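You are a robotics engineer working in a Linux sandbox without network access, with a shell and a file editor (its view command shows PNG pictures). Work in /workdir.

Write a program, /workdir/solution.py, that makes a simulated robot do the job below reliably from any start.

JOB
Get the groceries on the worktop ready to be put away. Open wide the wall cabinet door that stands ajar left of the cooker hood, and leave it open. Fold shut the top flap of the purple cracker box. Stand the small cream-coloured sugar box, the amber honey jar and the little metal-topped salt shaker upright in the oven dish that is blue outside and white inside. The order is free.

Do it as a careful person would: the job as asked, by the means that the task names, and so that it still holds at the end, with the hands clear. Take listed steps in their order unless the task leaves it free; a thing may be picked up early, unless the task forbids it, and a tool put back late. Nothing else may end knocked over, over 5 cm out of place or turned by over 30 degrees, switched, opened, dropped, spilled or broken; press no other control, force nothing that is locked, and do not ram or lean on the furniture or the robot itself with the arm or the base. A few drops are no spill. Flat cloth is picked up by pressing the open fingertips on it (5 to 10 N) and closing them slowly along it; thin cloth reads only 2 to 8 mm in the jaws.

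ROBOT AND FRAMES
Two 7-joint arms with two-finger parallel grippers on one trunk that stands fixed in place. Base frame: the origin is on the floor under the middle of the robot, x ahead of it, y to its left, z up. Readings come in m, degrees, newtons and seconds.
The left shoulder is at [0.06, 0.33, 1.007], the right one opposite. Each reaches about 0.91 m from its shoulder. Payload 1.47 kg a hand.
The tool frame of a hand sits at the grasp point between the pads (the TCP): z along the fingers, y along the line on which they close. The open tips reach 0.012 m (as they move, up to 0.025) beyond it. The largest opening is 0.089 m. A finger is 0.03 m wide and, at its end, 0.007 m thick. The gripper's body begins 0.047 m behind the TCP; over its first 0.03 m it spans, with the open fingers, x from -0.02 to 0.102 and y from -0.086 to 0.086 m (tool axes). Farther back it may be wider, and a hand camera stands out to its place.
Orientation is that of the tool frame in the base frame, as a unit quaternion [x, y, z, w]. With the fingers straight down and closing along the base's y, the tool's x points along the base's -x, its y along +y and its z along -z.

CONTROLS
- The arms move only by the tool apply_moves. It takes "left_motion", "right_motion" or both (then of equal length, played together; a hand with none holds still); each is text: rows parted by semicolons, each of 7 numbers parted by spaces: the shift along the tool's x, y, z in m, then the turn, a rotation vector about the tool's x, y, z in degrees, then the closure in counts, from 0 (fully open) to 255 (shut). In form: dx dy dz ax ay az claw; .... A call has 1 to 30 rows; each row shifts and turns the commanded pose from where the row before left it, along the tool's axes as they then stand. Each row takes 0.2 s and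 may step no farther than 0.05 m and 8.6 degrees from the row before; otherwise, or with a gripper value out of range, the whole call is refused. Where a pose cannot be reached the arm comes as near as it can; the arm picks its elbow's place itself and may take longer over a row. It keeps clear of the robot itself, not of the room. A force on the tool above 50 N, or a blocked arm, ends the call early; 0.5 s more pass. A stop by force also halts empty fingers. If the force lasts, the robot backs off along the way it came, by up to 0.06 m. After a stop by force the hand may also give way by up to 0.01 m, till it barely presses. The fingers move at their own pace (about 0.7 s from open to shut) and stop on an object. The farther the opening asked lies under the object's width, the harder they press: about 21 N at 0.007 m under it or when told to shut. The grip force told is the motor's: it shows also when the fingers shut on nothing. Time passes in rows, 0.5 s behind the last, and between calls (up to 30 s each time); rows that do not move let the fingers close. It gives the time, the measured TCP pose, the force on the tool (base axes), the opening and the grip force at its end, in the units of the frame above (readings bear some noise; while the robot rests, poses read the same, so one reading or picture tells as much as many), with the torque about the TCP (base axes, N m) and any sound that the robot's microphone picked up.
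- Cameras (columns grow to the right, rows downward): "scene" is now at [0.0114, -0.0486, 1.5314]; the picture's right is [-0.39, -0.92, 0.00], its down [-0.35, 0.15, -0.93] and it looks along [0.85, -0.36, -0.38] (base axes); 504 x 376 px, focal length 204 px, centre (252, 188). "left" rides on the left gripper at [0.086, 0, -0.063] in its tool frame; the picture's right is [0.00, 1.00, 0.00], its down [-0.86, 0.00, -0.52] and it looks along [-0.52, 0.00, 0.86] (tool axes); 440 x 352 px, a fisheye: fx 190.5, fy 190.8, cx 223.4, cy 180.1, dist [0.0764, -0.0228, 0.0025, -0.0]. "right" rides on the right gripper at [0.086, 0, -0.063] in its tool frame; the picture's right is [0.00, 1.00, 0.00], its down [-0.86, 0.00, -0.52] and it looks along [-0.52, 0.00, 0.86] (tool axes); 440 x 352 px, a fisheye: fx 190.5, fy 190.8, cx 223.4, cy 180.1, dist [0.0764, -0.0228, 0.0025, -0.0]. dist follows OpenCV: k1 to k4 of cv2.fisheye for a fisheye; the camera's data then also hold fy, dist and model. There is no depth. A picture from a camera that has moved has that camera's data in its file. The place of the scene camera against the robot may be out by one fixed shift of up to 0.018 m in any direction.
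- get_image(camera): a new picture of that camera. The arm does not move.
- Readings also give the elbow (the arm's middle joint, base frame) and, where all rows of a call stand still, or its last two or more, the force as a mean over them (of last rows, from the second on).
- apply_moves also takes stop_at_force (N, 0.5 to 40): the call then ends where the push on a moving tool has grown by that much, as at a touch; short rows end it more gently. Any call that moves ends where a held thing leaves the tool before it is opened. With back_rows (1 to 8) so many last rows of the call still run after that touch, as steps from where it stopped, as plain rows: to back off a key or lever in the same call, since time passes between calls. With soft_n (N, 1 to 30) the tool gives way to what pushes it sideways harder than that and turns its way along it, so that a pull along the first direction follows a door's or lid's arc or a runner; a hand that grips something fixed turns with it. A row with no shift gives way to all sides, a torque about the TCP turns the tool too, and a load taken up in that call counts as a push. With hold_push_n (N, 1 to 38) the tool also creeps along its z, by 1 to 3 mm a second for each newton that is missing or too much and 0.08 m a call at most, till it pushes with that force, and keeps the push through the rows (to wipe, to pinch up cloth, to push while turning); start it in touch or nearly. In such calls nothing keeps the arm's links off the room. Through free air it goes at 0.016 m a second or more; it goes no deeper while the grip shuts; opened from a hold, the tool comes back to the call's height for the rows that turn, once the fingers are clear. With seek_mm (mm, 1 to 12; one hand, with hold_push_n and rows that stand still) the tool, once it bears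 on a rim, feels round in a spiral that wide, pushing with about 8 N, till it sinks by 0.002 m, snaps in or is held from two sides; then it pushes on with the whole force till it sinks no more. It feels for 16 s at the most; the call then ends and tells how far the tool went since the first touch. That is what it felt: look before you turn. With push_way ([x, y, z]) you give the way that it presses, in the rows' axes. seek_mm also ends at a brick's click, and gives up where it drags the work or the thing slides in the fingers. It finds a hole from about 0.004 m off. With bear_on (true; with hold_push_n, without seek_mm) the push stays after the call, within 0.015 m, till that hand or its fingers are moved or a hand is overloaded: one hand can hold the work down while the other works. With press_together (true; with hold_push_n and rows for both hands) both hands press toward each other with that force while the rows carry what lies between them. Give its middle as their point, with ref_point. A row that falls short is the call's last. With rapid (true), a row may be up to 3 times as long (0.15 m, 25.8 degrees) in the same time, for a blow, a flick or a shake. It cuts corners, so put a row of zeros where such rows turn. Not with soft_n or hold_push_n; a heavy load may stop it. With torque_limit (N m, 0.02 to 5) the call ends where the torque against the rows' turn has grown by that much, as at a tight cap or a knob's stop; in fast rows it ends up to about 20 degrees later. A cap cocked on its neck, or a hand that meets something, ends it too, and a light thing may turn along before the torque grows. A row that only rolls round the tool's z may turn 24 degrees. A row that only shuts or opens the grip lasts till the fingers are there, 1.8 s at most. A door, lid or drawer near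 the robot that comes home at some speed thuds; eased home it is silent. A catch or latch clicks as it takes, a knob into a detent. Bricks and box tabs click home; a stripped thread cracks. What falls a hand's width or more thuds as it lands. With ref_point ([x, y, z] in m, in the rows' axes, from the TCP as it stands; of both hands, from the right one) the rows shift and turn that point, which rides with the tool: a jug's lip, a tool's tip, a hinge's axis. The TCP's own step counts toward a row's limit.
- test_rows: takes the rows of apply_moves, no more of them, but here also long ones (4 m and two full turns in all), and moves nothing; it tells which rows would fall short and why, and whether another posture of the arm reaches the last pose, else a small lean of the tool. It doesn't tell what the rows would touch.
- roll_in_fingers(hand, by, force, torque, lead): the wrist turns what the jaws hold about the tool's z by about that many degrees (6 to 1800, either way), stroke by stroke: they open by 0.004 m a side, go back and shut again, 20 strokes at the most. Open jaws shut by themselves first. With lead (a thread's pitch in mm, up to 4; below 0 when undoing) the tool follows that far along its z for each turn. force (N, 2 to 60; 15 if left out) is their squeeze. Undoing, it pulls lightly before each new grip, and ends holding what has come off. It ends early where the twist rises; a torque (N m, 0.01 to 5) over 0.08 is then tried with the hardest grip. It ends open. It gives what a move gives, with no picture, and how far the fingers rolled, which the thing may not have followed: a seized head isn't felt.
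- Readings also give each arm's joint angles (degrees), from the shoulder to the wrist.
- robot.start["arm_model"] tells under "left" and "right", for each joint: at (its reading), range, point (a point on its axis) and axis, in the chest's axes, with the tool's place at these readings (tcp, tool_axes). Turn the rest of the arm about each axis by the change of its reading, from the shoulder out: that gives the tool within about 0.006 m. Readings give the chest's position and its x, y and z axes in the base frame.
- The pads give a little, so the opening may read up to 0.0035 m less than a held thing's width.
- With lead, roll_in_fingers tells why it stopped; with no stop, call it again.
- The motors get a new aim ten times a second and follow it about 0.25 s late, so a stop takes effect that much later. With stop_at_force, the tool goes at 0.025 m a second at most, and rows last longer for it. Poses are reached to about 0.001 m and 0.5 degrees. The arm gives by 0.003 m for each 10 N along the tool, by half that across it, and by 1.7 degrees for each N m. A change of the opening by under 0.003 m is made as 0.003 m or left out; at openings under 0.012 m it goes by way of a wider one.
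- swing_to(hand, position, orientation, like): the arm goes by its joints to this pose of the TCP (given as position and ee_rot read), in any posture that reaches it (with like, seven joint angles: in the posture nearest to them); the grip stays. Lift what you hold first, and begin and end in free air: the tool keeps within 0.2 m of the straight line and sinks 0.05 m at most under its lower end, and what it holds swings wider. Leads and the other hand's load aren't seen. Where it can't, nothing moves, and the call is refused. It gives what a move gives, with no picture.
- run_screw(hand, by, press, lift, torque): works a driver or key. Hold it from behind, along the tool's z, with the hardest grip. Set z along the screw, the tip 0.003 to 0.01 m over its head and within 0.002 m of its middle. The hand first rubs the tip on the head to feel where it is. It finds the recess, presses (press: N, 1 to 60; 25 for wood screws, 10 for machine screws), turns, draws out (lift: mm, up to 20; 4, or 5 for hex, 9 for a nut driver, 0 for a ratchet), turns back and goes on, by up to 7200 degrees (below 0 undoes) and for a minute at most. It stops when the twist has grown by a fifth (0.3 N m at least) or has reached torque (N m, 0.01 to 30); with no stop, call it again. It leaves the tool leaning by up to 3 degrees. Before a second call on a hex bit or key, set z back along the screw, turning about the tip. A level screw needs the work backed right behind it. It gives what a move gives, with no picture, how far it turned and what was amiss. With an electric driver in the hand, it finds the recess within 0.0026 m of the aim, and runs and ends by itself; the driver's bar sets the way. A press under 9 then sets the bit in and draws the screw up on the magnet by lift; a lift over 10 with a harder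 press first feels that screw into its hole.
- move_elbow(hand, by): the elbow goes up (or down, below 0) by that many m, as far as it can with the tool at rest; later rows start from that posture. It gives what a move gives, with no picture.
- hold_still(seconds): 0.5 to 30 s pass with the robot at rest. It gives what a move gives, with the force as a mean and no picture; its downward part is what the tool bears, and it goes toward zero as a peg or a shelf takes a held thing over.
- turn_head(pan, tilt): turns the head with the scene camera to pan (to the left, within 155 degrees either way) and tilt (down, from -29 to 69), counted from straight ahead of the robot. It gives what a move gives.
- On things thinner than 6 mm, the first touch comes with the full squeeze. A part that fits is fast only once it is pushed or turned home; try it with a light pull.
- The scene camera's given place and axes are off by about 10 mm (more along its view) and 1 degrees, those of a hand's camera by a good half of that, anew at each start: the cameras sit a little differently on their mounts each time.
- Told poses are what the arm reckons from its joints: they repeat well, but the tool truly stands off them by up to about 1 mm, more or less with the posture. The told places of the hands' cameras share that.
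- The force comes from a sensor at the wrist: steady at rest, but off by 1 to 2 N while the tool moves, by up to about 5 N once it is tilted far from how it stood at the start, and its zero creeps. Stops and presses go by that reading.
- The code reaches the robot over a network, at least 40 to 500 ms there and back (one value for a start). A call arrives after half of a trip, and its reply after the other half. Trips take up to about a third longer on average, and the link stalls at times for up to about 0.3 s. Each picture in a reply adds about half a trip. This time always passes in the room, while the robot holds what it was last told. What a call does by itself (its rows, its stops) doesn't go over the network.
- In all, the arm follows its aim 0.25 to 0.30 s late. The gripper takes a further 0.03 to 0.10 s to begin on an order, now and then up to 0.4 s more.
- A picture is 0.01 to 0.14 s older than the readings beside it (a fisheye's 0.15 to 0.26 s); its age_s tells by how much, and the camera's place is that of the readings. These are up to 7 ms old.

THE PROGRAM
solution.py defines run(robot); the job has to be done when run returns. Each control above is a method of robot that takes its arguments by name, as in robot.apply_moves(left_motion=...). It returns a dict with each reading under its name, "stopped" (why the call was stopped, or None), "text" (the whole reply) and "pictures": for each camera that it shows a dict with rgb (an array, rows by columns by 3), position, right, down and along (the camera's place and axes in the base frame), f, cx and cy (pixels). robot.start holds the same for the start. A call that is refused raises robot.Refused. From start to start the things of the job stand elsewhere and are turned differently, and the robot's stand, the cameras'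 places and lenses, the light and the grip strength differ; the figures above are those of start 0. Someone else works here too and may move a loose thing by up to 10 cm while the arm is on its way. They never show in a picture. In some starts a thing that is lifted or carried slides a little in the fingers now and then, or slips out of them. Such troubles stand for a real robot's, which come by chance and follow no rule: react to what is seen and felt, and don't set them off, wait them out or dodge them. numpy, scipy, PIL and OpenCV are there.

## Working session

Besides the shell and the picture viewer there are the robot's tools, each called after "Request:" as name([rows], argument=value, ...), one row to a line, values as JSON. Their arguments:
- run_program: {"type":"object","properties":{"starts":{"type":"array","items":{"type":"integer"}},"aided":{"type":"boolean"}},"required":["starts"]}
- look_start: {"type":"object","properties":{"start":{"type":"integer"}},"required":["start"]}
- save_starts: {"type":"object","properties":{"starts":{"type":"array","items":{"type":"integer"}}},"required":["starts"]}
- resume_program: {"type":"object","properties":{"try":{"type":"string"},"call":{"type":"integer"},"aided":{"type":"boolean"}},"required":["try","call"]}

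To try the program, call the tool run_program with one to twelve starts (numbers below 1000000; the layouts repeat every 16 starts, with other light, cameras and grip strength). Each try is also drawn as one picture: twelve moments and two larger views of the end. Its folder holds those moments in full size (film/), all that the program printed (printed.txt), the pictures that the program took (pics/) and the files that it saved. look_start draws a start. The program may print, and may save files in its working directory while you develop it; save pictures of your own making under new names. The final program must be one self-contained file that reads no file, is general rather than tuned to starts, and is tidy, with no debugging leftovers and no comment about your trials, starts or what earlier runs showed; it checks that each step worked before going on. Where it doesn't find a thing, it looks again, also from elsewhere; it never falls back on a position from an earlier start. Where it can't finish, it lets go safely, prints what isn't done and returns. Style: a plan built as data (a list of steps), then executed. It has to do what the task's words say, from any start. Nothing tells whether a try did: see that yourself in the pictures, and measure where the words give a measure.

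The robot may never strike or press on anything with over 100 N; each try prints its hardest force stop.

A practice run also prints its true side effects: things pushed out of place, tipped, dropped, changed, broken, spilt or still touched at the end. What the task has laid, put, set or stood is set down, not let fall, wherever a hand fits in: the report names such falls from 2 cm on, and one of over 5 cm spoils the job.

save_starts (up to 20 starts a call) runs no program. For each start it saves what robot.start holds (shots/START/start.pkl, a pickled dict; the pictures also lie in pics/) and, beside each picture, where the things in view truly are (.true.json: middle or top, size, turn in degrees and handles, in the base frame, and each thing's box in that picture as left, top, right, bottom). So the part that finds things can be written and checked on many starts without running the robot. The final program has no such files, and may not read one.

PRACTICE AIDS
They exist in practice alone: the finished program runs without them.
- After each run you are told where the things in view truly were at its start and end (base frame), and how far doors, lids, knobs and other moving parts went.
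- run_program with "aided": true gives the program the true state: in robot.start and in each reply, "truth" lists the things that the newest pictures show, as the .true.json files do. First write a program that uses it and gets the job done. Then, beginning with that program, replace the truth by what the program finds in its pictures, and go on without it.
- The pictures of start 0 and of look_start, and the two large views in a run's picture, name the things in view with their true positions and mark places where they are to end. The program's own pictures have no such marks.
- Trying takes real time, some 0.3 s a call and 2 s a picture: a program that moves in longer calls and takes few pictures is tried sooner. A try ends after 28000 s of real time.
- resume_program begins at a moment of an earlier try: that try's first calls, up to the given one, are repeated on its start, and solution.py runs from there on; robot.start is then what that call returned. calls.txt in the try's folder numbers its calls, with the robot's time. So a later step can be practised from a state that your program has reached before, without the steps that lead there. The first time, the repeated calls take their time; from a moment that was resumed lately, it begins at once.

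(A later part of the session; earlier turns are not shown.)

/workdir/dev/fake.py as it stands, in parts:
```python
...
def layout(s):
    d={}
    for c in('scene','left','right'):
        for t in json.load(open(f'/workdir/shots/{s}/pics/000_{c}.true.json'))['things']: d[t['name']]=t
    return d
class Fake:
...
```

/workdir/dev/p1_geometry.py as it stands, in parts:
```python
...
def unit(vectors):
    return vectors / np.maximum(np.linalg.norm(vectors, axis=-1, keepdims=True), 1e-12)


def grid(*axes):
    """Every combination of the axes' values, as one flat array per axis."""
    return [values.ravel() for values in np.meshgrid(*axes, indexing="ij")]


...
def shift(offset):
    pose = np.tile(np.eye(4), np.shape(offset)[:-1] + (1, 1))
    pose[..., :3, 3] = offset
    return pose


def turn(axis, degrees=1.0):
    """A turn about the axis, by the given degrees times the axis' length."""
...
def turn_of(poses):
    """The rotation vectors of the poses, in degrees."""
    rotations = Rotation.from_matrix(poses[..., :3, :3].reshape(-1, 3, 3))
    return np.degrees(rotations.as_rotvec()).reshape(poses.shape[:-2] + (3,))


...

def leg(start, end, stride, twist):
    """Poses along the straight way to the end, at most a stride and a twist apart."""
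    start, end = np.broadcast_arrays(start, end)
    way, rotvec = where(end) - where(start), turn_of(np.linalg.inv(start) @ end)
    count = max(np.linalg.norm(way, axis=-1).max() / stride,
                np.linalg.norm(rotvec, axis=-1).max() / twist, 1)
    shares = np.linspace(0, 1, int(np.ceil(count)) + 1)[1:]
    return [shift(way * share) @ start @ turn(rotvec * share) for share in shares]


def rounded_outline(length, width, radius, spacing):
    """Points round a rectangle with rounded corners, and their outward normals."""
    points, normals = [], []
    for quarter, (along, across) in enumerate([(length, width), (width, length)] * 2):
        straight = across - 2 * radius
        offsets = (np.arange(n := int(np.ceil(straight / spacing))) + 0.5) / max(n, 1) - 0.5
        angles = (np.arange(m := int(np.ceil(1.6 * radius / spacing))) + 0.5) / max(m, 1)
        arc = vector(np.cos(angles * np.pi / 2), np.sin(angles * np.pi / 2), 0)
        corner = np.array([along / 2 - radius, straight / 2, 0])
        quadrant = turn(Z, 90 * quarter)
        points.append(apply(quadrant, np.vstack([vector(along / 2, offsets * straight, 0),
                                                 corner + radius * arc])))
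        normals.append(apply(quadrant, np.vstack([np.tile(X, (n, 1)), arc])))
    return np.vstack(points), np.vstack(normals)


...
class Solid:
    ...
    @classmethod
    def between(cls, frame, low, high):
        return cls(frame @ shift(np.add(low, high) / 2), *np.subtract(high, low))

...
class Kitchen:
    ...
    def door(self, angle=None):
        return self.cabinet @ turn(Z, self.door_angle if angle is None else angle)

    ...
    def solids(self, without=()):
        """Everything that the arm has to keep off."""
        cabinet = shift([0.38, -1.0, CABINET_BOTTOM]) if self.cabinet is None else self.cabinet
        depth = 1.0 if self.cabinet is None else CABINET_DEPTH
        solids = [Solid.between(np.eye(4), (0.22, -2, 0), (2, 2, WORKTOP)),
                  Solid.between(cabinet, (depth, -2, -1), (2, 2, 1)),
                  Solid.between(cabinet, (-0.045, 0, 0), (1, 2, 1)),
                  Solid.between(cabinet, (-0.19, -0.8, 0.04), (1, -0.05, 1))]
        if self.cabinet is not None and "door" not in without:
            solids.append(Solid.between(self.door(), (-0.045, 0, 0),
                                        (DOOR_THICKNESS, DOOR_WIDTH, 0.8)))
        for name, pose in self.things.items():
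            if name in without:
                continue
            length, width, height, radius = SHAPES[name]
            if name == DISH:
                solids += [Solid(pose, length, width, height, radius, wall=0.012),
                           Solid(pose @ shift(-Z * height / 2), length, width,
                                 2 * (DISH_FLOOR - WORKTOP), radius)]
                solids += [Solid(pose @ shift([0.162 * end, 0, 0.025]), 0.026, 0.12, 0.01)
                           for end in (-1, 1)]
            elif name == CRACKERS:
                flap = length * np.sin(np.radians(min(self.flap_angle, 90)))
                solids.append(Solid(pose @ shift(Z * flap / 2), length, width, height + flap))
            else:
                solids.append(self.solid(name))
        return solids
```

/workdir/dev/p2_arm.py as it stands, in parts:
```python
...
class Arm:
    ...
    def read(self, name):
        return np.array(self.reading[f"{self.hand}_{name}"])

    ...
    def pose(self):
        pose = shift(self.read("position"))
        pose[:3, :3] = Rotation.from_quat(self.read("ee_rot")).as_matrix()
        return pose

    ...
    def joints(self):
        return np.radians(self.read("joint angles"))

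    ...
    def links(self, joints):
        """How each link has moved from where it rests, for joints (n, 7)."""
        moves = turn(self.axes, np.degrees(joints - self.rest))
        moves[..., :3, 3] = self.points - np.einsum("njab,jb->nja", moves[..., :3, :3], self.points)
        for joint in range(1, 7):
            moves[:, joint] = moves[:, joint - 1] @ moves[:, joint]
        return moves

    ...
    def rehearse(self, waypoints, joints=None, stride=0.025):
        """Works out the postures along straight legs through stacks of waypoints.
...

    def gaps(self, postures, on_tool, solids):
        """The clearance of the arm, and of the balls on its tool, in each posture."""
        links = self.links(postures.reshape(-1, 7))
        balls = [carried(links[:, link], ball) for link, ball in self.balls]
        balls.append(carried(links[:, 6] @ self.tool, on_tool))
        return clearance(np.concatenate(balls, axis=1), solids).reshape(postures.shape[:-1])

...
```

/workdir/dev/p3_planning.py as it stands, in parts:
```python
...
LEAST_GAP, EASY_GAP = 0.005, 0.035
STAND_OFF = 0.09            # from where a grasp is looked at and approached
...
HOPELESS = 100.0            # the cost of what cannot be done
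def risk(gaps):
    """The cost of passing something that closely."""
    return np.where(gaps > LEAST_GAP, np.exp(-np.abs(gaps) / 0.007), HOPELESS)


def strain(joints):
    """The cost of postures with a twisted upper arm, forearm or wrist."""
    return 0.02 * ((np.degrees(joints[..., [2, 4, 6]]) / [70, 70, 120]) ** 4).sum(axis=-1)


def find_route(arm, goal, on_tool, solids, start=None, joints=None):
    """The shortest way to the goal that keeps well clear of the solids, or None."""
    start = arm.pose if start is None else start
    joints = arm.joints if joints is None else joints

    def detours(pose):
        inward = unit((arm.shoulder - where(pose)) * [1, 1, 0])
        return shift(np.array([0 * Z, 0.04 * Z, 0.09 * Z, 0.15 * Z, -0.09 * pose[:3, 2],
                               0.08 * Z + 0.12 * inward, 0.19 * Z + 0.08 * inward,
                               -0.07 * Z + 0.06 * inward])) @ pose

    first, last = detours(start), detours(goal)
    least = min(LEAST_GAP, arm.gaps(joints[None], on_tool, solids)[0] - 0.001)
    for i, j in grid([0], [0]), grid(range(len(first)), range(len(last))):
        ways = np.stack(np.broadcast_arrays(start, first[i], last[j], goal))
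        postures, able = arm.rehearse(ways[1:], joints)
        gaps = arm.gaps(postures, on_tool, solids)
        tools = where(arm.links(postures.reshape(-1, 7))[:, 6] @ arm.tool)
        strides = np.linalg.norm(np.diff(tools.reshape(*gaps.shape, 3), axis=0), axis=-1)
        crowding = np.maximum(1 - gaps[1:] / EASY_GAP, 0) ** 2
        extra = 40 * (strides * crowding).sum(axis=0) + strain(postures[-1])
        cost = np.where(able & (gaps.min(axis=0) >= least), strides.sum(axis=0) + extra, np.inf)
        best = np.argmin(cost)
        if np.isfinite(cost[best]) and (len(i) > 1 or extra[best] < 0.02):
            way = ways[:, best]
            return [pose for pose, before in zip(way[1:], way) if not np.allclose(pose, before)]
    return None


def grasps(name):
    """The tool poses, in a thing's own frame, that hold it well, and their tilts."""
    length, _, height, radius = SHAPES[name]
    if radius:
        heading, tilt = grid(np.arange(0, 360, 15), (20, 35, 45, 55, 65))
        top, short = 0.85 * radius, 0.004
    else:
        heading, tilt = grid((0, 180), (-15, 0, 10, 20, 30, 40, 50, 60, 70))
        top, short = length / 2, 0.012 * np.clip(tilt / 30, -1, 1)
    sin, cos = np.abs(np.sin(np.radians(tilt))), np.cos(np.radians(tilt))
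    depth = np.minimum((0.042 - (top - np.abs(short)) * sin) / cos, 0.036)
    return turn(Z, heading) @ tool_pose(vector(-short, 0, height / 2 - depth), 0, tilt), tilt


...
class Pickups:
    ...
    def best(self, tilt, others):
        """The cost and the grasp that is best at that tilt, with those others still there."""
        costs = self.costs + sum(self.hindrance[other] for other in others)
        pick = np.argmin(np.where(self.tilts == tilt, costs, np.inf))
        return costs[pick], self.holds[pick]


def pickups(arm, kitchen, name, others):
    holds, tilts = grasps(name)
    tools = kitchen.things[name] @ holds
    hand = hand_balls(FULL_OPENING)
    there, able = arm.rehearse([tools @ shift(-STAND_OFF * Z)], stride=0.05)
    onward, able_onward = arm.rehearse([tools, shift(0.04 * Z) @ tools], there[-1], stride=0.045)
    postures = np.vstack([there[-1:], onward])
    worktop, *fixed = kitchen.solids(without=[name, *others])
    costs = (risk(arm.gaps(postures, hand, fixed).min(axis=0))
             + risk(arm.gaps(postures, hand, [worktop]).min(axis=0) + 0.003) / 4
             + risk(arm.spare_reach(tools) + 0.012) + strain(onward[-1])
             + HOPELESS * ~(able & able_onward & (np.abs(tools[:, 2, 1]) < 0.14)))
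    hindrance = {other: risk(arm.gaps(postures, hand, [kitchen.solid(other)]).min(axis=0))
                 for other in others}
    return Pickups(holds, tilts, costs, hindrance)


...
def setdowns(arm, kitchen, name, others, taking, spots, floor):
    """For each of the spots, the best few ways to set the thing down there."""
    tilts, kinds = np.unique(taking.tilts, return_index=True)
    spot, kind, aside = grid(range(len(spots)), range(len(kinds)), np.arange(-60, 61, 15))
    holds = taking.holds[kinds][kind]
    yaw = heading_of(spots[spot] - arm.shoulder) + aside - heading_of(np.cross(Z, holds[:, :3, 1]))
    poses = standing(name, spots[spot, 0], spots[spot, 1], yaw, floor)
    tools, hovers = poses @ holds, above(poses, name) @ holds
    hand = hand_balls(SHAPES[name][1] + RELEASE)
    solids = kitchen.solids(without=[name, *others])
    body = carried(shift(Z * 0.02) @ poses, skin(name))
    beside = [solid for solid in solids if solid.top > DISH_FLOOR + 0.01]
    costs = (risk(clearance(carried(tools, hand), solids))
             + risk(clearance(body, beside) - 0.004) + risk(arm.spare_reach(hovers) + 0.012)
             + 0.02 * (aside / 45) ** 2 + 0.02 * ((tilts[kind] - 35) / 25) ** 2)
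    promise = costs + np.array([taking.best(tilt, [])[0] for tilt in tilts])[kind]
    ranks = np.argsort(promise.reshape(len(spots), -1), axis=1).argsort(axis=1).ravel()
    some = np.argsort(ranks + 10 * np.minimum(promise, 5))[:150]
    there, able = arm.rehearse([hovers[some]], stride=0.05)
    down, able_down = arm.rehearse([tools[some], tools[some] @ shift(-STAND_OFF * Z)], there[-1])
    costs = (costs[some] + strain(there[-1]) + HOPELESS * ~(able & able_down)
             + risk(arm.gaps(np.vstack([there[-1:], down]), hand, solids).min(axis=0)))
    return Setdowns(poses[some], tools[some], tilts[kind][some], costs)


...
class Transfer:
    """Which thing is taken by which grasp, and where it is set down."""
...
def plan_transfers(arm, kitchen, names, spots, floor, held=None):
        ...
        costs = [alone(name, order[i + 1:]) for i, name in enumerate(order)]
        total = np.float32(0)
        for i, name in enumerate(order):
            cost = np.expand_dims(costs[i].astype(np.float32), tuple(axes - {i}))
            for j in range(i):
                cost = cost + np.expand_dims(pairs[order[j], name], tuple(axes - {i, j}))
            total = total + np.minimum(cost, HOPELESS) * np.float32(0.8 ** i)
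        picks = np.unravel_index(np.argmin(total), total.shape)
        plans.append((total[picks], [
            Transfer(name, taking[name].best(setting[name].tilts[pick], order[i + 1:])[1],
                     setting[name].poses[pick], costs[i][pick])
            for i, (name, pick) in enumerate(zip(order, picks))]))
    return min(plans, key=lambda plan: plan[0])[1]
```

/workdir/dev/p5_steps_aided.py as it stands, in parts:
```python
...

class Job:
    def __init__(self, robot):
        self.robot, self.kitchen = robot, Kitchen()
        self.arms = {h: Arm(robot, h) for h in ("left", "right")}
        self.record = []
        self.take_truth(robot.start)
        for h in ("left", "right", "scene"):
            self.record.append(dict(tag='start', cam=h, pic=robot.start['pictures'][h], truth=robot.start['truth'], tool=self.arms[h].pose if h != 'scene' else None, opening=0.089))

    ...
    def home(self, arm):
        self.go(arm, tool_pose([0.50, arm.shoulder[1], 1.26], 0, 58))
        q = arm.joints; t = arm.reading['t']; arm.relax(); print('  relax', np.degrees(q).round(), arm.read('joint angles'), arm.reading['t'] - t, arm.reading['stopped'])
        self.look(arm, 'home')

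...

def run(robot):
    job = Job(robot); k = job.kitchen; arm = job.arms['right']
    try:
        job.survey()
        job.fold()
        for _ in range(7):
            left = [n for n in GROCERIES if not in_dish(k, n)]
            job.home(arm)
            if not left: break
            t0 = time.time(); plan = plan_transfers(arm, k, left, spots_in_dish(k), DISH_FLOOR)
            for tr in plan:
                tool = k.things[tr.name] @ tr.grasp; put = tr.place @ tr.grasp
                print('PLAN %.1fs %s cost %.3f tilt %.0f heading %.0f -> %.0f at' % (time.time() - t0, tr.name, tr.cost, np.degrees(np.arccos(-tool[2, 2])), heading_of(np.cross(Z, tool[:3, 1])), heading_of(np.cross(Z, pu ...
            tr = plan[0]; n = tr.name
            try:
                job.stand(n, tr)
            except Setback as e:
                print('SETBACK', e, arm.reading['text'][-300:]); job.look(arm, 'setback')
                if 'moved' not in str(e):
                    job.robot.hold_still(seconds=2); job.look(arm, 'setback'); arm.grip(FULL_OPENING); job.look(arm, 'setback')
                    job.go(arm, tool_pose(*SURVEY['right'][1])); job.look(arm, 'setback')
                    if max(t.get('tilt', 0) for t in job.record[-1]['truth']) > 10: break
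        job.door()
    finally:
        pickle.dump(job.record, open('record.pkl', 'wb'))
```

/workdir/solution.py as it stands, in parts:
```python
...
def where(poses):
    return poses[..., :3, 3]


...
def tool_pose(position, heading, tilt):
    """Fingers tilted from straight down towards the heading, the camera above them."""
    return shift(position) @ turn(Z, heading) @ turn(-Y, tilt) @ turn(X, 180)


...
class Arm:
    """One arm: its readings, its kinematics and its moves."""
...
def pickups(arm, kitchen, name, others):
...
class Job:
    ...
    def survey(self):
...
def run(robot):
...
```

```bash
cd /workdir; python3 - <<'EOF'
p='/workdir/dev/p3_planning.py'; s=open(p).read()
a=s.index("        plans.append((total[picks], ["); b=s.index("    return min(plans")
s=s[:a]+'''        transfers = []
        for i, (name, pick) in enumerate(zip(order, picks)):
            grasp = taking[name].best(setting[name].tilts[pick], order[i + 1:])[1]
            cost = costs[i][pick] + sum(pairs[order[j], name][picks[j], pick] for j in range(i))
            transfers.append(Transfer(name, grasp, setting[name].tools[pick] @ np.linalg.inv(grasp), cost))
        plans.append((total[picks], transfers))
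'''+s[b:]
open(p,'w').write(s)
p='/workdir/dev/p5_steps_aided.py'; s=open(p).read()
s=s.replace("; print('  relax', np.degrees(q).round(), arm.read('joint angles'), arm.reading['t'] - t, arm.reading['stopped'])","\n        if abs(arm.joints[4]) > 0.8: print('WRIST', np.degrees(q).round(), arm.read('joint angles'))")
s=s.replace("            for tr in plan:\n","            for tr in plan[:1]:\n")
s=s.replace("for _ in range(7):\n            left","for _ in range(5):\n            left")
s=s.replace("        job.door()\n","        if DO_DOOR: job.door()\n").replace("class Job:","DO_DOOR = False\nclass Job:")
open(p,'w').write(s)
EOF
cat dev/p1_geometry.py dev/p2_arm.py dev/p3_planning.py dev/p5_steps_aided.py > solution.py
export OMP_NUM_THREADS=1 OPENBLAS_NUM_THREADS=1
(python3 dev/fake.py 0 1 2 3 4 5 6 7 > /tmp/f1.txt 2>&1 & python3 dev/fake.py 8 9 10 11 12 13 14 15 > /tmp/f2.txt 2>&1; wait); cat /tmp/f1.txt /tmp/f2.txt | grep -e ==== -e PLAN -e SETB -e FA -e WRIST -e Error | sed 's/PLAN ...s//; s/ cost//; s/ heading//' | cut -c1-100
```

```text
===== 0
 salt shaker 0.044 tilt 35 -32 -> 36 at [0.064 0.03 ]
 honey jar 0.038 tilt 35 5 -> 55 at [-0.048  0.03 ]
 sugar box 0.076 tilt 30 44 -> 1 at [ 0.048 -0.045]
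===== 1
 honey jar 0.013 tilt 35 -9 -> 18 at [-0.064  0.   ]
 salt shaker 0.046 tilt 20 -29 -> 27 at [ 0.064 -0.03 ]
 sugar box 0.044 tilt 30 23 -> -11 at [0.048 0.045]
===== 2
 honey jar 0.015 tilt 35 17 -> 31 at [-0.064  0.   ]
 salt shaker 0.042 tilt 35 16 -> 39 at [ 0.048 -0.03 ]
 sugar box 0.044 tilt 40 17 -> 3 at [0.048 0.045]
===== 3
 honey jar 0.014 tilt 35 1 -> 22 at [ 0.064 -0.   ]
 salt shaker 0.043 tilt 35 -16 -> 30 at [-0.048  0.03 ]
 sugar box 0.048 tilt 30 35 -> -6 at [-0.048 -0.045]
===== 4
 honey jar 0.025 tilt 20 -51 -> 27 at [0.064 0.   ]
 salt shaker 0.047 tilt 20 -17 -> 36 at [-0.064  0.03 ]
 sugar box 0.041 tilt 40 -33 -> 12 at [-0.048 -0.045]
===== 5
 honey jar 0.018 tilt 35 5 -> 22 at [0.064 0.   ]
 salt shaker 0.043 tilt 35 -6 -> 45 at [-0.048  0.03 ]
 sugar box 0.046 tilt 30 -97 -> 7 at [-0.048 -0.045]
===== 6
 honey jar 0.038 tilt 45 -10 -> 32 at [0.064 0.015]
 salt shaker 0.046 tilt 20 -22 -> 41 at [-0.064  0.03 ]
 sugar box 0.053 tilt 30 63 -> 3 at [-0.032 -0.045]
===== 7
 salt shaker 0.119 tilt 55 -29 -> 34 at [0.064 0.03 ]
 honey jar 0.011 tilt 35 17 -> 38 at [-0.048  0.015]
 sugar box 0.040 tilt 30 -22 -> -0 at [ 0.048 -0.045]
===== 8
 honey jar 0.012 tilt 35 10 -> 26 at [ 0.064 -0.   ]
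 salt shaker 0.047 tilt 35 1 -> 48 at [-0.048  0.03 ]
 sugar box 0.045 tilt 30 1 -> -3 at [-0.048 -0.045]
===== 9
 salt shaker 0.047 tilt 35 37 -> 22 at [0.032 0.03 ]
 honey jar 0.022 tilt 35 -0 -> 10 at [-0.064  0.   ]
 sugar box 0.049 tilt 40 -91 -> -13 at [ 0.048 -0.045]
===== 10
 honey jar 0.028 tilt 20 68 -> 26 at [0.064 0.   ]
 salt shaker 0.050 tilt 20 -34 -> 34 at [-0.032  0.03 ]
 sugar box 0.040 tilt 40 5 -> -3 at [-0.048 -0.045]
===== 11
 honey jar 0.082 tilt 55 -9 -> 27 at [-0.016  0.015]
 sugar box 401.554 tilt 15 124 -> 85 at [-0.096  0.06 ]
SETBACK no clear way 
FAILED no clear way
===== 12
 honey jar 0.008 tilt 35 -3 -> 18 at [-0.048  0.   ]
 salt shaker 0.047 tilt 20 -24 -> 38 at [ 0.064 -0.03 ]
 sugar box 0.042 tilt 40 -48 -> 1 at [0.064 0.045]
===== 13
 salt shaker 0.047 tilt 35 -3 -> 41 at [-0.048 -0.03 ]
 honey jar 0.037 tilt 20 59 -> 12 at [ 0.064 -0.   ]
 sugar box 0.030 tilt 40 13 -> 5 at [-0.048  0.045]
===== 14
 honey jar 0.012 tilt 35 -27 -> 15 at [-0.064 -0.   ]
 salt shaker 0.134 tilt 35 -61 -> 37 at [ 0.048 -0.03 ]
 sugar box 0.887 tilt 30 158 -> 60 at [0.016 0.03 ]
===== 15
 honey jar 0.018 tilt 35 30 -> 22 at [-0.064  0.   ]
 salt shaker 0.046 tilt 35 -10 -> 42 at [ 0.048 -0.03 ]
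 sugar box 0.030 tilt 40 -7 -> 6 at [0.048 0.045]
```

```bash
cd /workdir; export OMP_NUM_THREADS=1 OPENBLAS_NUM_THREADS=1; sed -i 's/for tr in plan\[:1\]:/for tr in plan:/' solution.py; python3 dev/fake.py 11 14 2>&1 | grep -e ==== -e PLAN -e SETB -e FA -e WRIST -e Error -e down | sed 's/PLAN ...s//; s/ cost//; s/ heading//' | cut -c1-100
cat > /tmp/d.py <<'EOF'
import sys; sys.path.insert(0,'/workdir/dev'); sys.path.insert(0,'/workdir')
from fake import *
import solution as S, numpy as np
np.set_printoptions(precision=3,suppress=True,linewidth=200)
r=Fake(layout(14)); job=S.Job(r); job.survey(); arm=job.arms['right']; k=job.kitchen
t=S.pickups(arm,k,S.SUGAR,[]); print(t.costs)
EOF
python3 /tmp/d.py
```

```text
===== 11
 honey jar 0.082 tilt 55 -9 -> 27 at [-0.016  0.015]
 salt shaker 0.094 tilt 35 -71 -> 27 at [0.08  0.015]
 sugar box 0.181 tilt 40 -56 -> 32 at [ 0.064 -0.06 ]
  down True [-0. -0. -0.] [0 0 0]
 sugar box 401.554 tilt 15 124 -> 85 at [-0.096  0.06 ]
 salt shaker 0.693 tilt 45 34 -> 57 at [0.064 0.015]
SETBACK no clear way 
FAILED no clear way
===== 14
 honey jar 0.012 tilt 35 -27 -> 15 at [-0.064 -0.   ]
 salt shaker 0.090 tilt 35 -61 -> 22 at [ 0.048 -0.03 ]
 sugar box 0.048 tilt 30 -22 -> -15 at [0.048 0.045]
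  down True [-0.0001 -0.     -0.0005] [0 0 0]
 salt shaker 0.134 tilt 35 -61 -> 37 at [ 0.048 -0.03 ]
 sugar box 0.042 tilt 30 -22 -> -15 at [0.048 0.045]
  down True [-0.0001 -0.     -0.0005] [0 0 0]
 sugar box 0.887 tilt 30 158 -> 60 at [0.016 0.03 ]
  down True [ 0.     0.    -0.002] [0 0 0]
[  0.052   0.071   0.089   0.139   0.076 100.057 100.112 100.081 100.082   0.039   0.022   0.001   0.      0.      0.      0.001   0.001 100.002]
```

```bash
cd /workdir; python3 - <<'EOF'
p='/workdir/dev/p2_arm.py'; s=open(p).read()
s=s.replace('''    def gaps(self, postures''','''    def posture(self, goals):
        """The joints in which the arm is likely to arrive at each of the goals."""
        return self.rehearse([goals, goals, goals], stride=0.05)[0][-1]

    def gaps(self, postures''')
open(p,'w').write(s)
p='/workdir/dev/p3_planning.py'; s=open(p).read()
s=s.replace('''    there, able = arm.rehearse([tools @ shift(-STAND_OFF * Z)], stride=0.05)
    onward, able_onward = arm.rehearse([tools, shift(0.04 * Z) @ tools], there[-1], stride=0.045)
    postures = np.vstack([there[-1:], onward])
''','''    before = tools @ shift(-STAND_OFF * Z)
    postures, able = arm.rehearse([before, tools, shift(0.04 * Z) @ tools], arm.posture(before))
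''').replace("strain(onward[-1])","strain(postures[-1])").replace("~(able & able_onward & (","~(able & (")
s=s.replace('''    there, able = arm.rehearse([hovers[some]], stride=0.05)
    down, able_down = arm.rehearse([tools[some], tools[some] @ shift(-STAND_OFF * Z)], there[-1])
    costs = (costs[some] + strain(there[-1]) + HOPELESS * ~(able & able_down)
             + risk(arm.gaps(np.vstack([there[-1:], down]), hand, solids).min(axis=0)))
''','''    postures, able = arm.rehearse([hovers[some], tools[some], tools[some] @ shift(-STAND_OFF * Z)],
                                  arm.posture(hovers[some]))
    costs = (costs[some] + strain(postures[0]) + HOPELESS * ~able
             + risk(arm.gaps(postures, hand, solids).min(axis=0)))
''')
open(p,'w').write(s)
EOF
cat > dev/build.sh <<'EOF'
cd /workdir; cat dev/p1_geometry.py dev/p2_arm.py dev/p3_planning.py dev/p5_steps_aided.py > solution.py
EOF
sh dev/build.sh; export OMP_NUM_THREADS=1 OPENBLAS_NUM_THREADS=1; sed -i 's/for tr in plan\[:1\]:/for tr in plan:/' solution.py; python3 dev/fake.py 11 14 2>&1 | grep -e ==== -e PLAN -e SETB -e FA -e WRIST -e Error | sed 's/PLAN ...s//; s/ cost//; s/ heading//' | cut -c1-100
```

```text
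===== 11
 honey jar 0.082 tilt 55 -9 -> 27 at [-0.016  0.015]
 salt shaker 0.094 tilt 35 -71 -> 27 at [0.08  0.015]
 sugar box 0.181 tilt 40 -56 -> 32 at [ 0.064 -0.06 ]
 sugar box 301.610 tilt 15 124 -> -30 at [-0.08 -0.03]
 salt shaker 0.693 tilt 45 34 -> 57 at [0.064 0.015]
SETBACK no clear way 
FAILED no clear way
===== 14
 honey jar 0.012 tilt 35 -27 -> 15 at [-0.064 -0.   ]
 salt shaker 0.090 tilt 35 -61 -> 22 at [ 0.048 -0.03 ]
 sugar box 0.048 tilt 30 -22 -> -15 at [0.048 0.045]
 salt shaker 0.137 tilt 35 -61 -> 37 at [ 0.048 -0.03 ]
 sugar box 0.042 tilt 30 -22 -> -15 at [0.048 0.045]
 sugar box 0.626 tilt 40 158 -> 79 at [0.096 0.03 ]
SETBACK no clear way 
FAILED no clear way
```

```bash
cd /workdir; export OMP_NUM_THREADS=1 OPENBLAS_NUM_THREADS=1; cat > /tmp/d.py <<'EOF'
import sys; sys.path.insert(0,'/workdir/dev'); sys.path.insert(0,'/workdir')
from fake import *
import solution as S, numpy as np
np.set_printoptions(precision=3,suppress=True,linewidth=200)
orig=S.plan_transfers
def pt(arm,k,names,*a,**kw):
    print(np.degrees(arm.joints).round(), {n:S.where(p) for n,p in k.things.items()})
    for n in names:
        t=S.pickups(arm,k,n,[]); print(n,{int(x):round(float(t.best(x,[])[0]),3) for x in np.unique(t.tilts)})
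    return orig(arm,k,names,*a,**kw)
S.plan_transfers=pt
try: S.run(Fake(layout(int(sys.argv[1]))))
except S.Setback: pass
EOF
cd /tmp; python3 /tmp/d.py 14 | grep -v -e grip -e lifted -e carried -e ' open' -e down -e 'truth moved' -e 'flap touch' | cut -c1-280 | tail -8
```

```text
salt shaker {20: 0.19, 35: 0.095, 45: 0.326, 55: 100.004, 65: 100.014}
sugar box {-15: 0.038, 0: 0.022, 10: 0.001, 20: 0.0, 30: 0.0, 40: 0.0, 50: 0.0, 60: 0.001, 70: 100.001}
PLAN 2.0s salt shaker cost 0.137 tilt 35 heading -61 -> 37 at [ 0.048 -0.03 ]
PLAN 2.0s sugar box cost 0.042 tilt 30 heading -22 -> -15 at [0.048 0.045]
[-168.   42.  171.  133.  -15.   31.   11.] {'sugar box': array([ 0.343, -0.539,  1.   ]), 'oven dish': array([ 0.665, -0.145,  0.945]), 'honey jar': array([ 0.728, -0.157,  0.973]), 'salt shaker': array([ 0.624, -0.106,  0.967]), 'cracker box': array([0.45, 0.09, 1.02])}
sugar box {-15: 0.364, 0: 0.32, 10: 0.295, 20: 0.301, 30: 0.202, 40: 0.16, 50: 100.102, 60: 100.106, 70: 100.231}
PLAN 1.1s sugar box cost 0.626 tilt 40 heading 158 -> 79 at [0.096 0.03 ]
SETBACK no clear way 
```

```bash
cd /workdir; export OMP_NUM_THREADS=1 OPENBLAS_NUM_THREADS=1; cat > /tmp/d2.py <<'EOF'
import sys; sys.path.insert(0,'/workdir/dev'); sys.path.insert(0,'/workdir')
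from fake import *
from solution import *
r=Fake(layout(7)); arm=Arm(r,'right')
for q0,goal,real in [([ -0.4,-41.4,0.2,133.4,0.8,30.1,-0.8],tool_pose([0.55,-0.40,1.2],90,50),[103.6,-42.8,-94.5,67.9,7.2,101.8,-83.1]),
 ([-56.5,23.,38.4,65.8,35.3,109.9,-99.9],tool_pose([0.55,-0.10,1.2],20,50),[-59.7,-53.6,55.,116.3,70.7,57.3,-38.2]),
 ([9.7,-20.1,14.3,121.9,2.5,28.,3.7],tool_pose([0.75,-0.10,1.2],20,60),[7.2,14.9,12.4,91.2,-4.7,14.2,1.2])]:
  for st in (0.025,0.008):
    p,a=arm.rehearse([goal],np.radians(q0),stride=st); print(np.degrees(p[-1,0]).round(1),real,a)
EOF
python3 /tmp/d2.py
```

```text
[104.3 -41.  -97.3  67.4   9.5 102.5 -84.4] [103.6, -42.8, -94.5, 67.9, 7.2, 101.8, -83.1] [ True]
[104.  -42.5 -95.1  67.5   7.6 102.3 -83.1] [103.6, -42.8, -94.5, 67.9, 7.2, 101.8, -83.1] [ True]
[-60.  -54.2  55.2 116.2  71.1  57.2 -38.2] [-59.7, -53.6, 55.0, 116.3, 70.7, 57.3, -38.2] [ True]
[-59.6 -53.8  55.2 116.2  70.6  56.7 -38. ] [-59.7, -53.6, 55.0, 116.3, 70.7, 57.3, -38.2] [ True]
[ 6.9 15.  12.8 91.2 -4.1 14.2  0.7] [7.2, 14.9, 12.4, 91.2, -4.7, 14.2, 1.2] [ True]
[ 7.  15.  12.6 91.2 -3.9 14.2  0.6] [7.2, 14.9, 12.4, 91.2, -4.7, 14.2, 1.2] [ True]
```

```bash
cd /workdir; python3 - <<'EOF'
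p='/workdir/dev/p3_planning.py'; s=open(p).read()
a=s.index("def find_route"); b=s.index("def grasps")
s=s[:a]+'''def detours(arm, start, goal):
    """Batches of ways from the start to the goal, each more roundabout than the last."""
    def around(pose):
        inward = unit((arm.shoulder - where(pose)) * [1, 1, 0])
        return shift(np.array([0 * Z, 0.04 * Z, 0.09 * Z, 0.15 * Z, -0.09 * pose[:3, 2],
                               0.08 * Z + 0.12 * inward, 0.19 * Z + 0.08 * inward,
                               -0.07 * Z + 0.06 * inward])) @ pose

    yield [goal]
    first, last = around(start), around(goal)
    i, j = grid(range(len(first)), range(len(last)))
    yield [first[i], last[j], goal]
    chance = np.random.default_rng(0)
    for spread in (0.5, 1.0):
        count = 120
        middle = leg(start, goal, 9, 999, parts=2)[0]
        offsets = chance.uniform([-0.2, -0.25, -0.1], [0.15, 0.25, 0.25], (count, 3))
        headings, leans = chance.uniform(-90, 90, count), chance.uniform(-40, 40, count)
        vias = shift(where(middle) + spread * offsets) @ turn(Z, spread * headings)
        vias = vias @ shift(-where(middle)) @ middle @ turn(Y, spread * leans)
        yield [chance.choice(first, count), vias, chance.choice(last, count), goal]


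def find_route(arm, goal, on_tool, solids, start=None, joints=None):
    """A short way to the goal that keeps well clear of the solids and leaves the
    arm untwisted, or None."""
    start = arm.pose if start is None else start
    joints = arm.joints if joints is None else joints
    least = min(LEAST_GAP, arm.gaps(joints[None], on_tool, solids)[0] - 0.001)
    best, lowest = None, np.inf
    for batch, (ways, good_enough) in enumerate(zip(detours(arm, start, goal), (0.05, 0.4, 1, 0))):
        ways = np.stack(np.broadcast_arrays(start[None], *ways))
        postures, able = arm.rehearse(ways[1:], joints)
        gaps = arm.gaps(postures, on_tool, solids)
        tools = where(arm.links(postures.reshape(-1, 7))[:, 6] @ arm.tool)
        strides = np.linalg.norm(np.diff(tools.reshape(*gaps.shape, 3), axis=0), axis=-1)
        crowding = np.maximum(1 - gaps[1:] / EASY_GAP, 0) ** 2
        costs = ((strides * (1 + 40 * crowding)).sum(axis=0) + 8 * strain(postures[-1])
                 - np.linalg.norm(where(goal) - where(start)))
        costs[~able | (gaps.min(axis=0) < least)] = np.inf
        if costs.min() < lowest:
            best, lowest = ways[:, np.argmin(costs)], costs.min()
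        if lowest < good_enough:
            break
    return None if best is None else [pose for pose, before in zip(best[1:], best)
                                      if not np.allclose(pose, before)]


'''+s[b:]
s=s.replace("middle = leg(start, goal, 9, 999, parts=2)[0]","middle = between(start, goal, 0.5)").replace("for batch, (ways, good_enough) in enumerate(zip(detours(arm, start, goal), (0.05, 0.4, 1, 0))):","for ways, good_enough in zip(detours(arm, start, goal), (0.05, 0.4, 1.0, np.inf)):")
open(p,'w').write(s)
p='/workdir/dev/p1_geometry.py'; s=open(p).read()
a=s.index("def leg("); b=s.index("def rounded_outline")
s=s[:a]+'''def between(start, end, share):
    """The pose that lies that share of the straight way from the start to the end."""
    return (shift((where(end) - where(start)) * share) @ start
            @ turn(turn_of(np.linalg.inv(start) @ end) * share))


def leg(start, end, stride, twist):
    """Poses along the straight way to the end, at most a stride and a twist apart."""
    step = np.linalg.inv(start) @ end
    count = int(np.ceil(max(np.linalg.norm(where(step), axis=-1).max() / stride,
                            np.linalg.norm(turn_of(step), axis=-1).max() / twist, 1)))
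    return [between(start, end, (index + 1) / count) for index in range(count)]


'''+s[b:]
s=s.replace("def between(cls, frame, low, high)","def block(cls, frame, low, high)").replace("Solid.between(","Solid.block(")
open(p,'w').write(s)
p='/workdir/dev/p5_steps_aided.py'; s=open(p).read()
s=s.replace("if abs(arm.joints[4]) > 0.8:","if abs(arm.joints[[2,4]]).max() > 0.8:")
open(p,'w').write(s)
EOF
sh dev/build.sh;  export OMP_NUM_THREADS=1 OPENBLAS_NUM_THREADS=1; cd /tmp;  python3 /tmp/d.py 14 | grep -v -e grip -e lifted -e carried -e ' open' -e down -e 'truth moved' -e 'flap touch' | cut -c1-200 | tail -4; python3 /tmp/d.py 11 | grep -v -e grip -e lifted -e carried -e ' open' -e down -e 'truth moved' -e 'flap touch' | cut -c1-280 | head -12
```

```text
PLAN 1.4s salt shaker cost 0.137 tilt 35 heading -61 -> 37 at [ 0.048 -0.03 ]
[ -7. -42.   5. 133.   8.  30.  -6.] {'sugar box': array([ 0.343, -0.539,  1.   ]), 'oven dish': array([ 0.665, -0.145,  0.945]), 'honey jar': array([ 0.728, -0.157,  0.973]), 'salt shaker': array([ 0
sugar box {-15: 0.038, 0: 0.022, 10: 0.001, 20: 0.0, 30: 0.0, 40: 0.0, 50: 0.0, 60: 0.0, 70: 100.0}
PLAN 0.7s sugar box cost 0.046 tilt 40 heading -22 -> -15 at [0.048 0.045]
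[  7. -42.  -5. 133.  -9.  30.   7.] {'sugar box': array([ 0.688, -0.438,  1.   ]), 'oven dish': array([0.805, 0.069, 0.945]), 'honey jar': array([ 0.463, -0.223,  0.965]), 'salt shaker': array([ 0.766, -0.341,  0.959]), 'cracker box': array([0.55, 0.29, 1.02])}
salt shaker {20: 0.099, 35: 0.028, 45: 0.046, 55: 0.081, 65: 0.182}
honey jar {20: 0.0, 35: 0.0, 45: 0.0, 55: 0.002, 65: 0.014}
sugar box {-15: 0.054, 0: 100.058, 10: 0.012, 20: 0.004, 30: 0.004, 40: 0.009, 50: 0.026, 60: 0.127, 70: 0.07}
PLAN 2.5s honey jar cost 0.082 tilt 55 heading -9 -> 27 at [-0.016  0.015]
[ -7. -42.   5. 133.   8.  30.  -6.] {'sugar box': array([ 0.688, -0.438,  1.   ]), 'oven dish': array([0.805, 0.069, 0.945]), 'honey jar': array([0.827, 0.064, 0.973]), 'salt shaker': array([ 0.766, -0.341,  0.959]), 'cracker box': array([0.55, 0.29, 1.02])}
salt shaker {20: 0.105, 35: 0.074, 45: 0.194, 55: 0.145, 65: 0.107}
sugar box {-15: 0.038, 0: 100.058, 10: 0.013, 20: 0.008, 30: 0.011, 40: 0.041, 50: 0.097, 60: 0.06, 70: 0.05}
PLAN 1.9s salt shaker cost 0.137 tilt 35 heading -56 -> 27 at [0.08  0.015]
[ -1. -41.   1. 134.   1.  30.  -1.] {'sugar box': array([ 0.688, -0.438,  1.   ]), 'oven dish': array([0.805, 0.069, 0.945]), 'honey jar': array([0.827, 0.064, 0.973]), 'salt shaker': array([0.744, 0.015, 0.967]), 'cracker box': array([0.55, 0.29, 1.02])}
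sugar box {-15: 0.043, 0: 100.058, 10: 0.012, 20: 0.006, 30: 0.006, 40: 0.018, 50: 0.123, 60: 0.071, 70: 0.053}
PLAN 1.2s sugar box cost 0.158 tilt 40 heading -56 -> 31 at [ 0.064 -0.045]
```

```bash
cd /workdir; python3 - <<'EOF'
p='/workdir/dev/p5_steps_aided.py'; s=open(p).read()
s=s.replace("def run(robot):\n","def run(robot):\n    import sys\n    if type(robot).__name__ != 'Fake': sys.stdout = open('log.txt', 'w', buffering=1)\n")
open(p,'w').write(s)
EOF
sh dev/build.sh
```

```text
(no output)
```

Request:
run_program(starts=[0,1,2,3], aided=true)

```text
start 0: the program ran to its end; ended at 167 s after 110 calls; force stops 0; side effects: none; picture: runs/008_start0/film.png
truly, at the start (base frame, m): middle wall cabinet right door middle [0.578, -0.589, 1.846], turned to 29.0 degrees (shut 0.0, open 100.0); cracker box flap middle [0.562, 0.19, 1.158], turned to 59.9 degrees (shut 0.0, open 190.0); sugar box middle [0.544, -0.578, 1.0], turned 44.0 degrees; oven dish middle [0.699, -0.085, 0.945], turned -6.0 degrees; honey jar middle [0.482, -0.318, 0.963], turned -100.0 degrees; salt shaker middle [0.799, -0.45, 0.959], turned 148.0 degrees; lid middle [0.482, -0.318, 1.007], turned -100.0 degrees; cracker sleeve middle [0.55, 0.224, 1.019], turned -90.0 degrees; cracker box middle [0.55, 0.19, 1.02], turned -90.0 degrees; cracker sleeve middle [0.55, 0.156, 1.019], turned -70.0 degrees; sugar box flap middle [0.547, -0.581, 1.085], turned to -0.0 degrees (shut 0.0, open 190.0)
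truly, at the end (base frame, m): middle wall cabinet right door middle [0.578, -0.589, 1.846], turned to 29.0 degrees (shut 0.0, open 100.0); cracker box flap middle [0.545, 0.19, 1.125], turned to -0.0 degrees (shut 0.0, open 190.0); sugar box middle [0.631, -0.122, 1.006], turned 5.0 degrees; oven dish middle [0.699, -0.085, 0.945], turned -6.0 degrees; honey jar middle [0.763, -0.091, 0.969], turned -86.0 degrees; salt shaker middle [0.655, -0.051, 0.965], turned -140.0 degrees; sugar box flap middle [0.631, -0.126, 1.091], turned to 1.4 degrees (shut 0.0, open 190.0); cracker box middle [0.55, 0.19, 1.02], turned -90.0 degrees; lid middle [0.763, -0.091, 1.013], turned -86.0 degrees
truly, parts that move: middle wall cabinet right door turns from 0 (shut) to 100 (open) degrees: 29 at the start, 29 to 29 on the way, 29 at the end; cracker box flap turns from 0 (shut) to 190 (open) degrees: 59.9 at the start, -0 to 59.9 on the way, -0 at the end; sugar box flap turns from 0 (shut) to 190 (open) degrees: -0 at the start, -0 to 1.4 on the way, 1.4 at the end; front left burner knob turns from 0 (shut) to 160 (open) degrees: 0 at the start, 0 to 0 on the way, 0 at the end; toaster browning dial turns from 0 (shut) to 250 (open) degrees: 100 at the start, 100 to 100 on the way, 100 at the end; wide top drawer slides from 0 (shut) to 480 (open) mm: 0 at the start, 0 to 0 on the way, 0 at the end; back left burner knob turns from 0 (shut) to 160 (open) degrees: 0 at the start, 0 to 0 on the way, 0 at the end

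start 1: the program ran to its end; ended at 167 s after 104 calls; force stops 0; side effects: none; picture: runs/008_start1/film.png
truly, at the start (base frame, m): middle wall cabinet right door middle [0.578, -0.639, 1.846], turned to 29.0 degrees (shut 0.0, open 100.0); cracker box flap middle [0.562, 0.14, 1.158], turned to 59.9 degrees (shut 0.0, open 190.0); sugar box middle [0.503, -0.502, 1.0], turned 23.0 degrees; oven dish middle [0.642, -0.11, 0.945], turned 168.0 degrees; honey jar middle [0.545, -0.332, 0.963], turned -159.0 degrees; salt shaker middle [0.712, -0.455, 0.959], turned -179.0 degrees; sugar box flap middle [0.505, -0.506, 1.085], turned to -0.0 degrees (shut 0.0, open 190.0); lid middle [0.545, -0.332, 1.007], turned -159.0 degrees; cracker sleeve middle [0.55, 0.174, 1.019], turned -90.0 degrees; cracker box middle [0.55, 0.14, 1.02], turned -90.0 degrees; cracker sleeve middle [0.55, 0.106, 1.019], turned -70.0 degrees
truly, at the end (base frame, m): middle wall cabinet right door middle [0.578, -0.639, 1.846], turned to 29.0 degrees (shut 0.0, open 100.0); cracker box flap middle [0.545, 0.14, 1.125], turned to -0.0 degrees (shut 0.0, open 190.0); sugar box middle [0.586, -0.144, 1.006], turned -11.0 degrees; oven dish middle [0.642, -0.11, 0.945], turned 168.0 degrees; honey jar middle [0.705, -0.124, 0.969], turned -132.0 degrees; salt shaker middle [0.605, -0.069, 0.965], turned -119.0 degrees; sugar box flap middle [0.585, -0.148, 1.091], turned to -0.0 degrees (shut 0.0, open 190.0); lid middle [0.705, -0.124, 1.013], turned -132.0 degrees; cracker box middle [0.55, 0.14, 1.02], turned -90.0 degrees
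truly, parts that move: middle wall cabinet right door turns from 0 (shut) to 100 (open) degrees: 29 at the start, 29 to 29 on the way, 29 at the end; cracker box flap turns from 0 (shut) to 190 (open) degrees: 59.9 at the start, -0 to 59.9 on the way, -0 at the end; sugar box flap turns from 0 (shut) to 190 (open) degrees: -0 at the start, -0 to -0 on the way, -0 at the end; toaster browning dial turns from 0 (shut) to 250 (open) degrees: 100 at the start, 100 to 100 on the way, 100 at the end; toaster lever slides from 0 (shut) to 76 (open) mm: -0 at the start, -0 to -0 on the way, -0 at the end; toaster cancel button slides from 0 (shut) to 2 (open) mm: -0 at the start, -0 to -0 on the way, -0 at the end; wide top drawer slides from 0 (shut) to 480 (open) mm: 0 at the start, 0 to 0 on the way, 0 at the end; front left burner knob turns from 0 (shut) to 160 (open) degrees: 0 at the start, 0 to 0 on the way, 0 at the end

start 2: the program ran to its end; ended at 206 s after 106 calls; force stops 0; side effects: none; picture: runs/008_start2/film.png
truly, at the start (base frame, m): middle wall cabinet right door middle [0.528, -0.539, 1.846], turned to 29.0 degrees (shut 0.0, open 100.0); cracker box flap middle [0.512, 0.24, 1.158], turned to 59.9 degrees (shut 0.0, open 190.0); sugar box middle [0.48, -0.387, 1.0], turned 17.0 degrees; oven dish middle [0.584, 0.02, 0.945], turned 178.0 degrees; honey jar middle [0.43, -0.202, 0.963], turned -148.0 degrees; salt shaker middle [0.834, -0.159, 0.959], turned -134.0 degrees; sugar box flap middle [0.481, -0.391, 1.085], turned to -0.0 degrees (shut 0.0, open 190.0); lid middle [0.43, -0.202, 1.007], turned -148.0 degrees; cracker sleeve middle [0.5, 0.274, 1.019], turned -90.0 degrees; cracker box middle [0.5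, 0.24, 1.02], turned -90.0 degrees; cracker sleeve middle [0.5, 0.206, 1.019], turned -70.0 degrees
truly, at the end (base frame, m): middle wall cabinet right door middle [0.528, -0.539, 1.846], turned to 29.0 degrees (shut 0.0, open 100.0); cracker box flap middle [0.495, 0.24, 1.125], turned to -0.0 degrees (shut 0.0, open 190.0); sugar box middle [0.528, -0.022, 1.006], turned 3.0 degrees; oven dish middle [0.584, 0.02, 0.945], turned 178.0 degrees; honey jar middle [0.646, 0.02, 0.969], turned -149.0 degrees; salt shaker middle [0.536, 0.053, 0.965], turned -110.0 degrees; cracker box middle [0.5, 0.24, 1.02], turned -90.0 degrees; sugar box flap middle [0.529, -0.026, 1.093], turned to 4.9 degrees (shut 0.0, open 190.0); lid middle [0.646, 0.02, 1.013], turned -149.0 degrees
truly, parts that move: middle wall cabinet right door turns from 0 (shut) to 100 (open) degrees: 29 at the start, 29 to 29 on the way, 29 at the end; cracker box flap turns from 0 (shut) to 190 (open) degrees: 59.9 at the start, -0 to 59.9 on the way, -0 at the end; sugar box flap turns from 0 (shut) to 190 (open) degrees: -0 at the start, -0 to 4.9 on the way, 4.9 at the end; front left burner knob turns from 0 (shut) to 160 (open) degrees: 0 at the start, 0 to 0 on the way, 0 at the end; wide top drawer slides from 0 (shut) to 480 (open) mm: 0 at the start, 0 to 0 on the way, 0 at the end

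start 3: the program ran to its end; ended at 159 s after 105 calls; force stops 0; side effects: none; picture: runs/008_start3/film.png
truly, at the start (base frame, m): middle wall cabinet right door middle [0.528, -0.589, 1.846], turned to 29.0 degrees (shut 0.0, open 100.0); cracker box flap middle [0.512, 0.19, 1.158], turned to 59.9 degrees (shut 0.0, open 190.0); sugar box middle [0.562, -0.462, 1.0], turned -145.0 degrees; oven dish middle [0.607, -0.075, 0.945], turned -9.0 degrees; honey jar middle [0.445, -0.35, 0.963], turned 31.0 degrees; salt shaker middle [0.585, -0.321, 0.959], turned -151.0 degrees; lid middle [0.445, -0.35, 1.007], turned 31.0 degrees; cracker sleeve middle [0.5, 0.224, 1.019], turned -90.0 degrees; sugar box flap middle [0.56, -0.459, 1.085], turned to -0.0 degrees (shut 0.0, open 190.0); cracker box middle [0.5, 0.19, 1.02], turned -90.0 degrees; cracker sleeve middle [0.5, 0.156, 1.019], turned -70.0 degrees
truly, at the end (base frame, m): middle wall cabinet right door middle [0.528, -0.589, 1.846], turned to 29.0 degrees (shut 0.0, open 100.0); cracker box flap middle [0.495, 0.19, 1.125], turned to -0.0 degrees (shut 0.0, open 190.0); sugar box middle [0.553, -0.111, 1.006], turned 174.0 degrees; oven dish middle [0.607, -0.075, 0.945], turned -9.0 degrees; honey jar middle [0.671, -0.085, 0.969], turned 67.0 degrees; salt shaker middle [0.566, -0.037, 0.965], turned -105.0 degrees; sugar box flap middle [0.554, -0.107, 1.091], turned to -0.0 degrees (shut 0.0, open 190.0); cracker box middle [0.5, 0.19, 1.02], turned -90.0 degrees; lid middle [0.671, -0.085, 1.013], turned 67.0 degrees
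truly, parts that move: middle wall cabinet right door turns from 0 (shut) to 100 (open) degrees: 29 at the start, 29 to 29 on the way, 29 at the end; cracker box flap turns from 0 (shut) to 190 (open) degrees: 59.9 at the start, -0 to 59.9 on the way, -0 at the end; sugar box flap turns from 0 (shut) to 190 (open) degrees: -0 at the start, -0 to -0 on the way, -0 at the end; toaster browning dial turns from 0 (shut) to 250 (open) degrees: 100 at the start, 100 to 100 on the way, 100 at the end; toaster lever slides from 0 (shut) to 76 (open) mm: -0 at the start, -0 to -0 on the way, -0 at the end; wide top drawer slides from 0 (shut) to 480 (open) mm: 0 at the start, 0 to 0 on the way, 0 at the end; front left burner knob turns from 0 (shut) to 160 (open) degrees: 0 at the start, 0 to 0 on the way, 0 at the end
```

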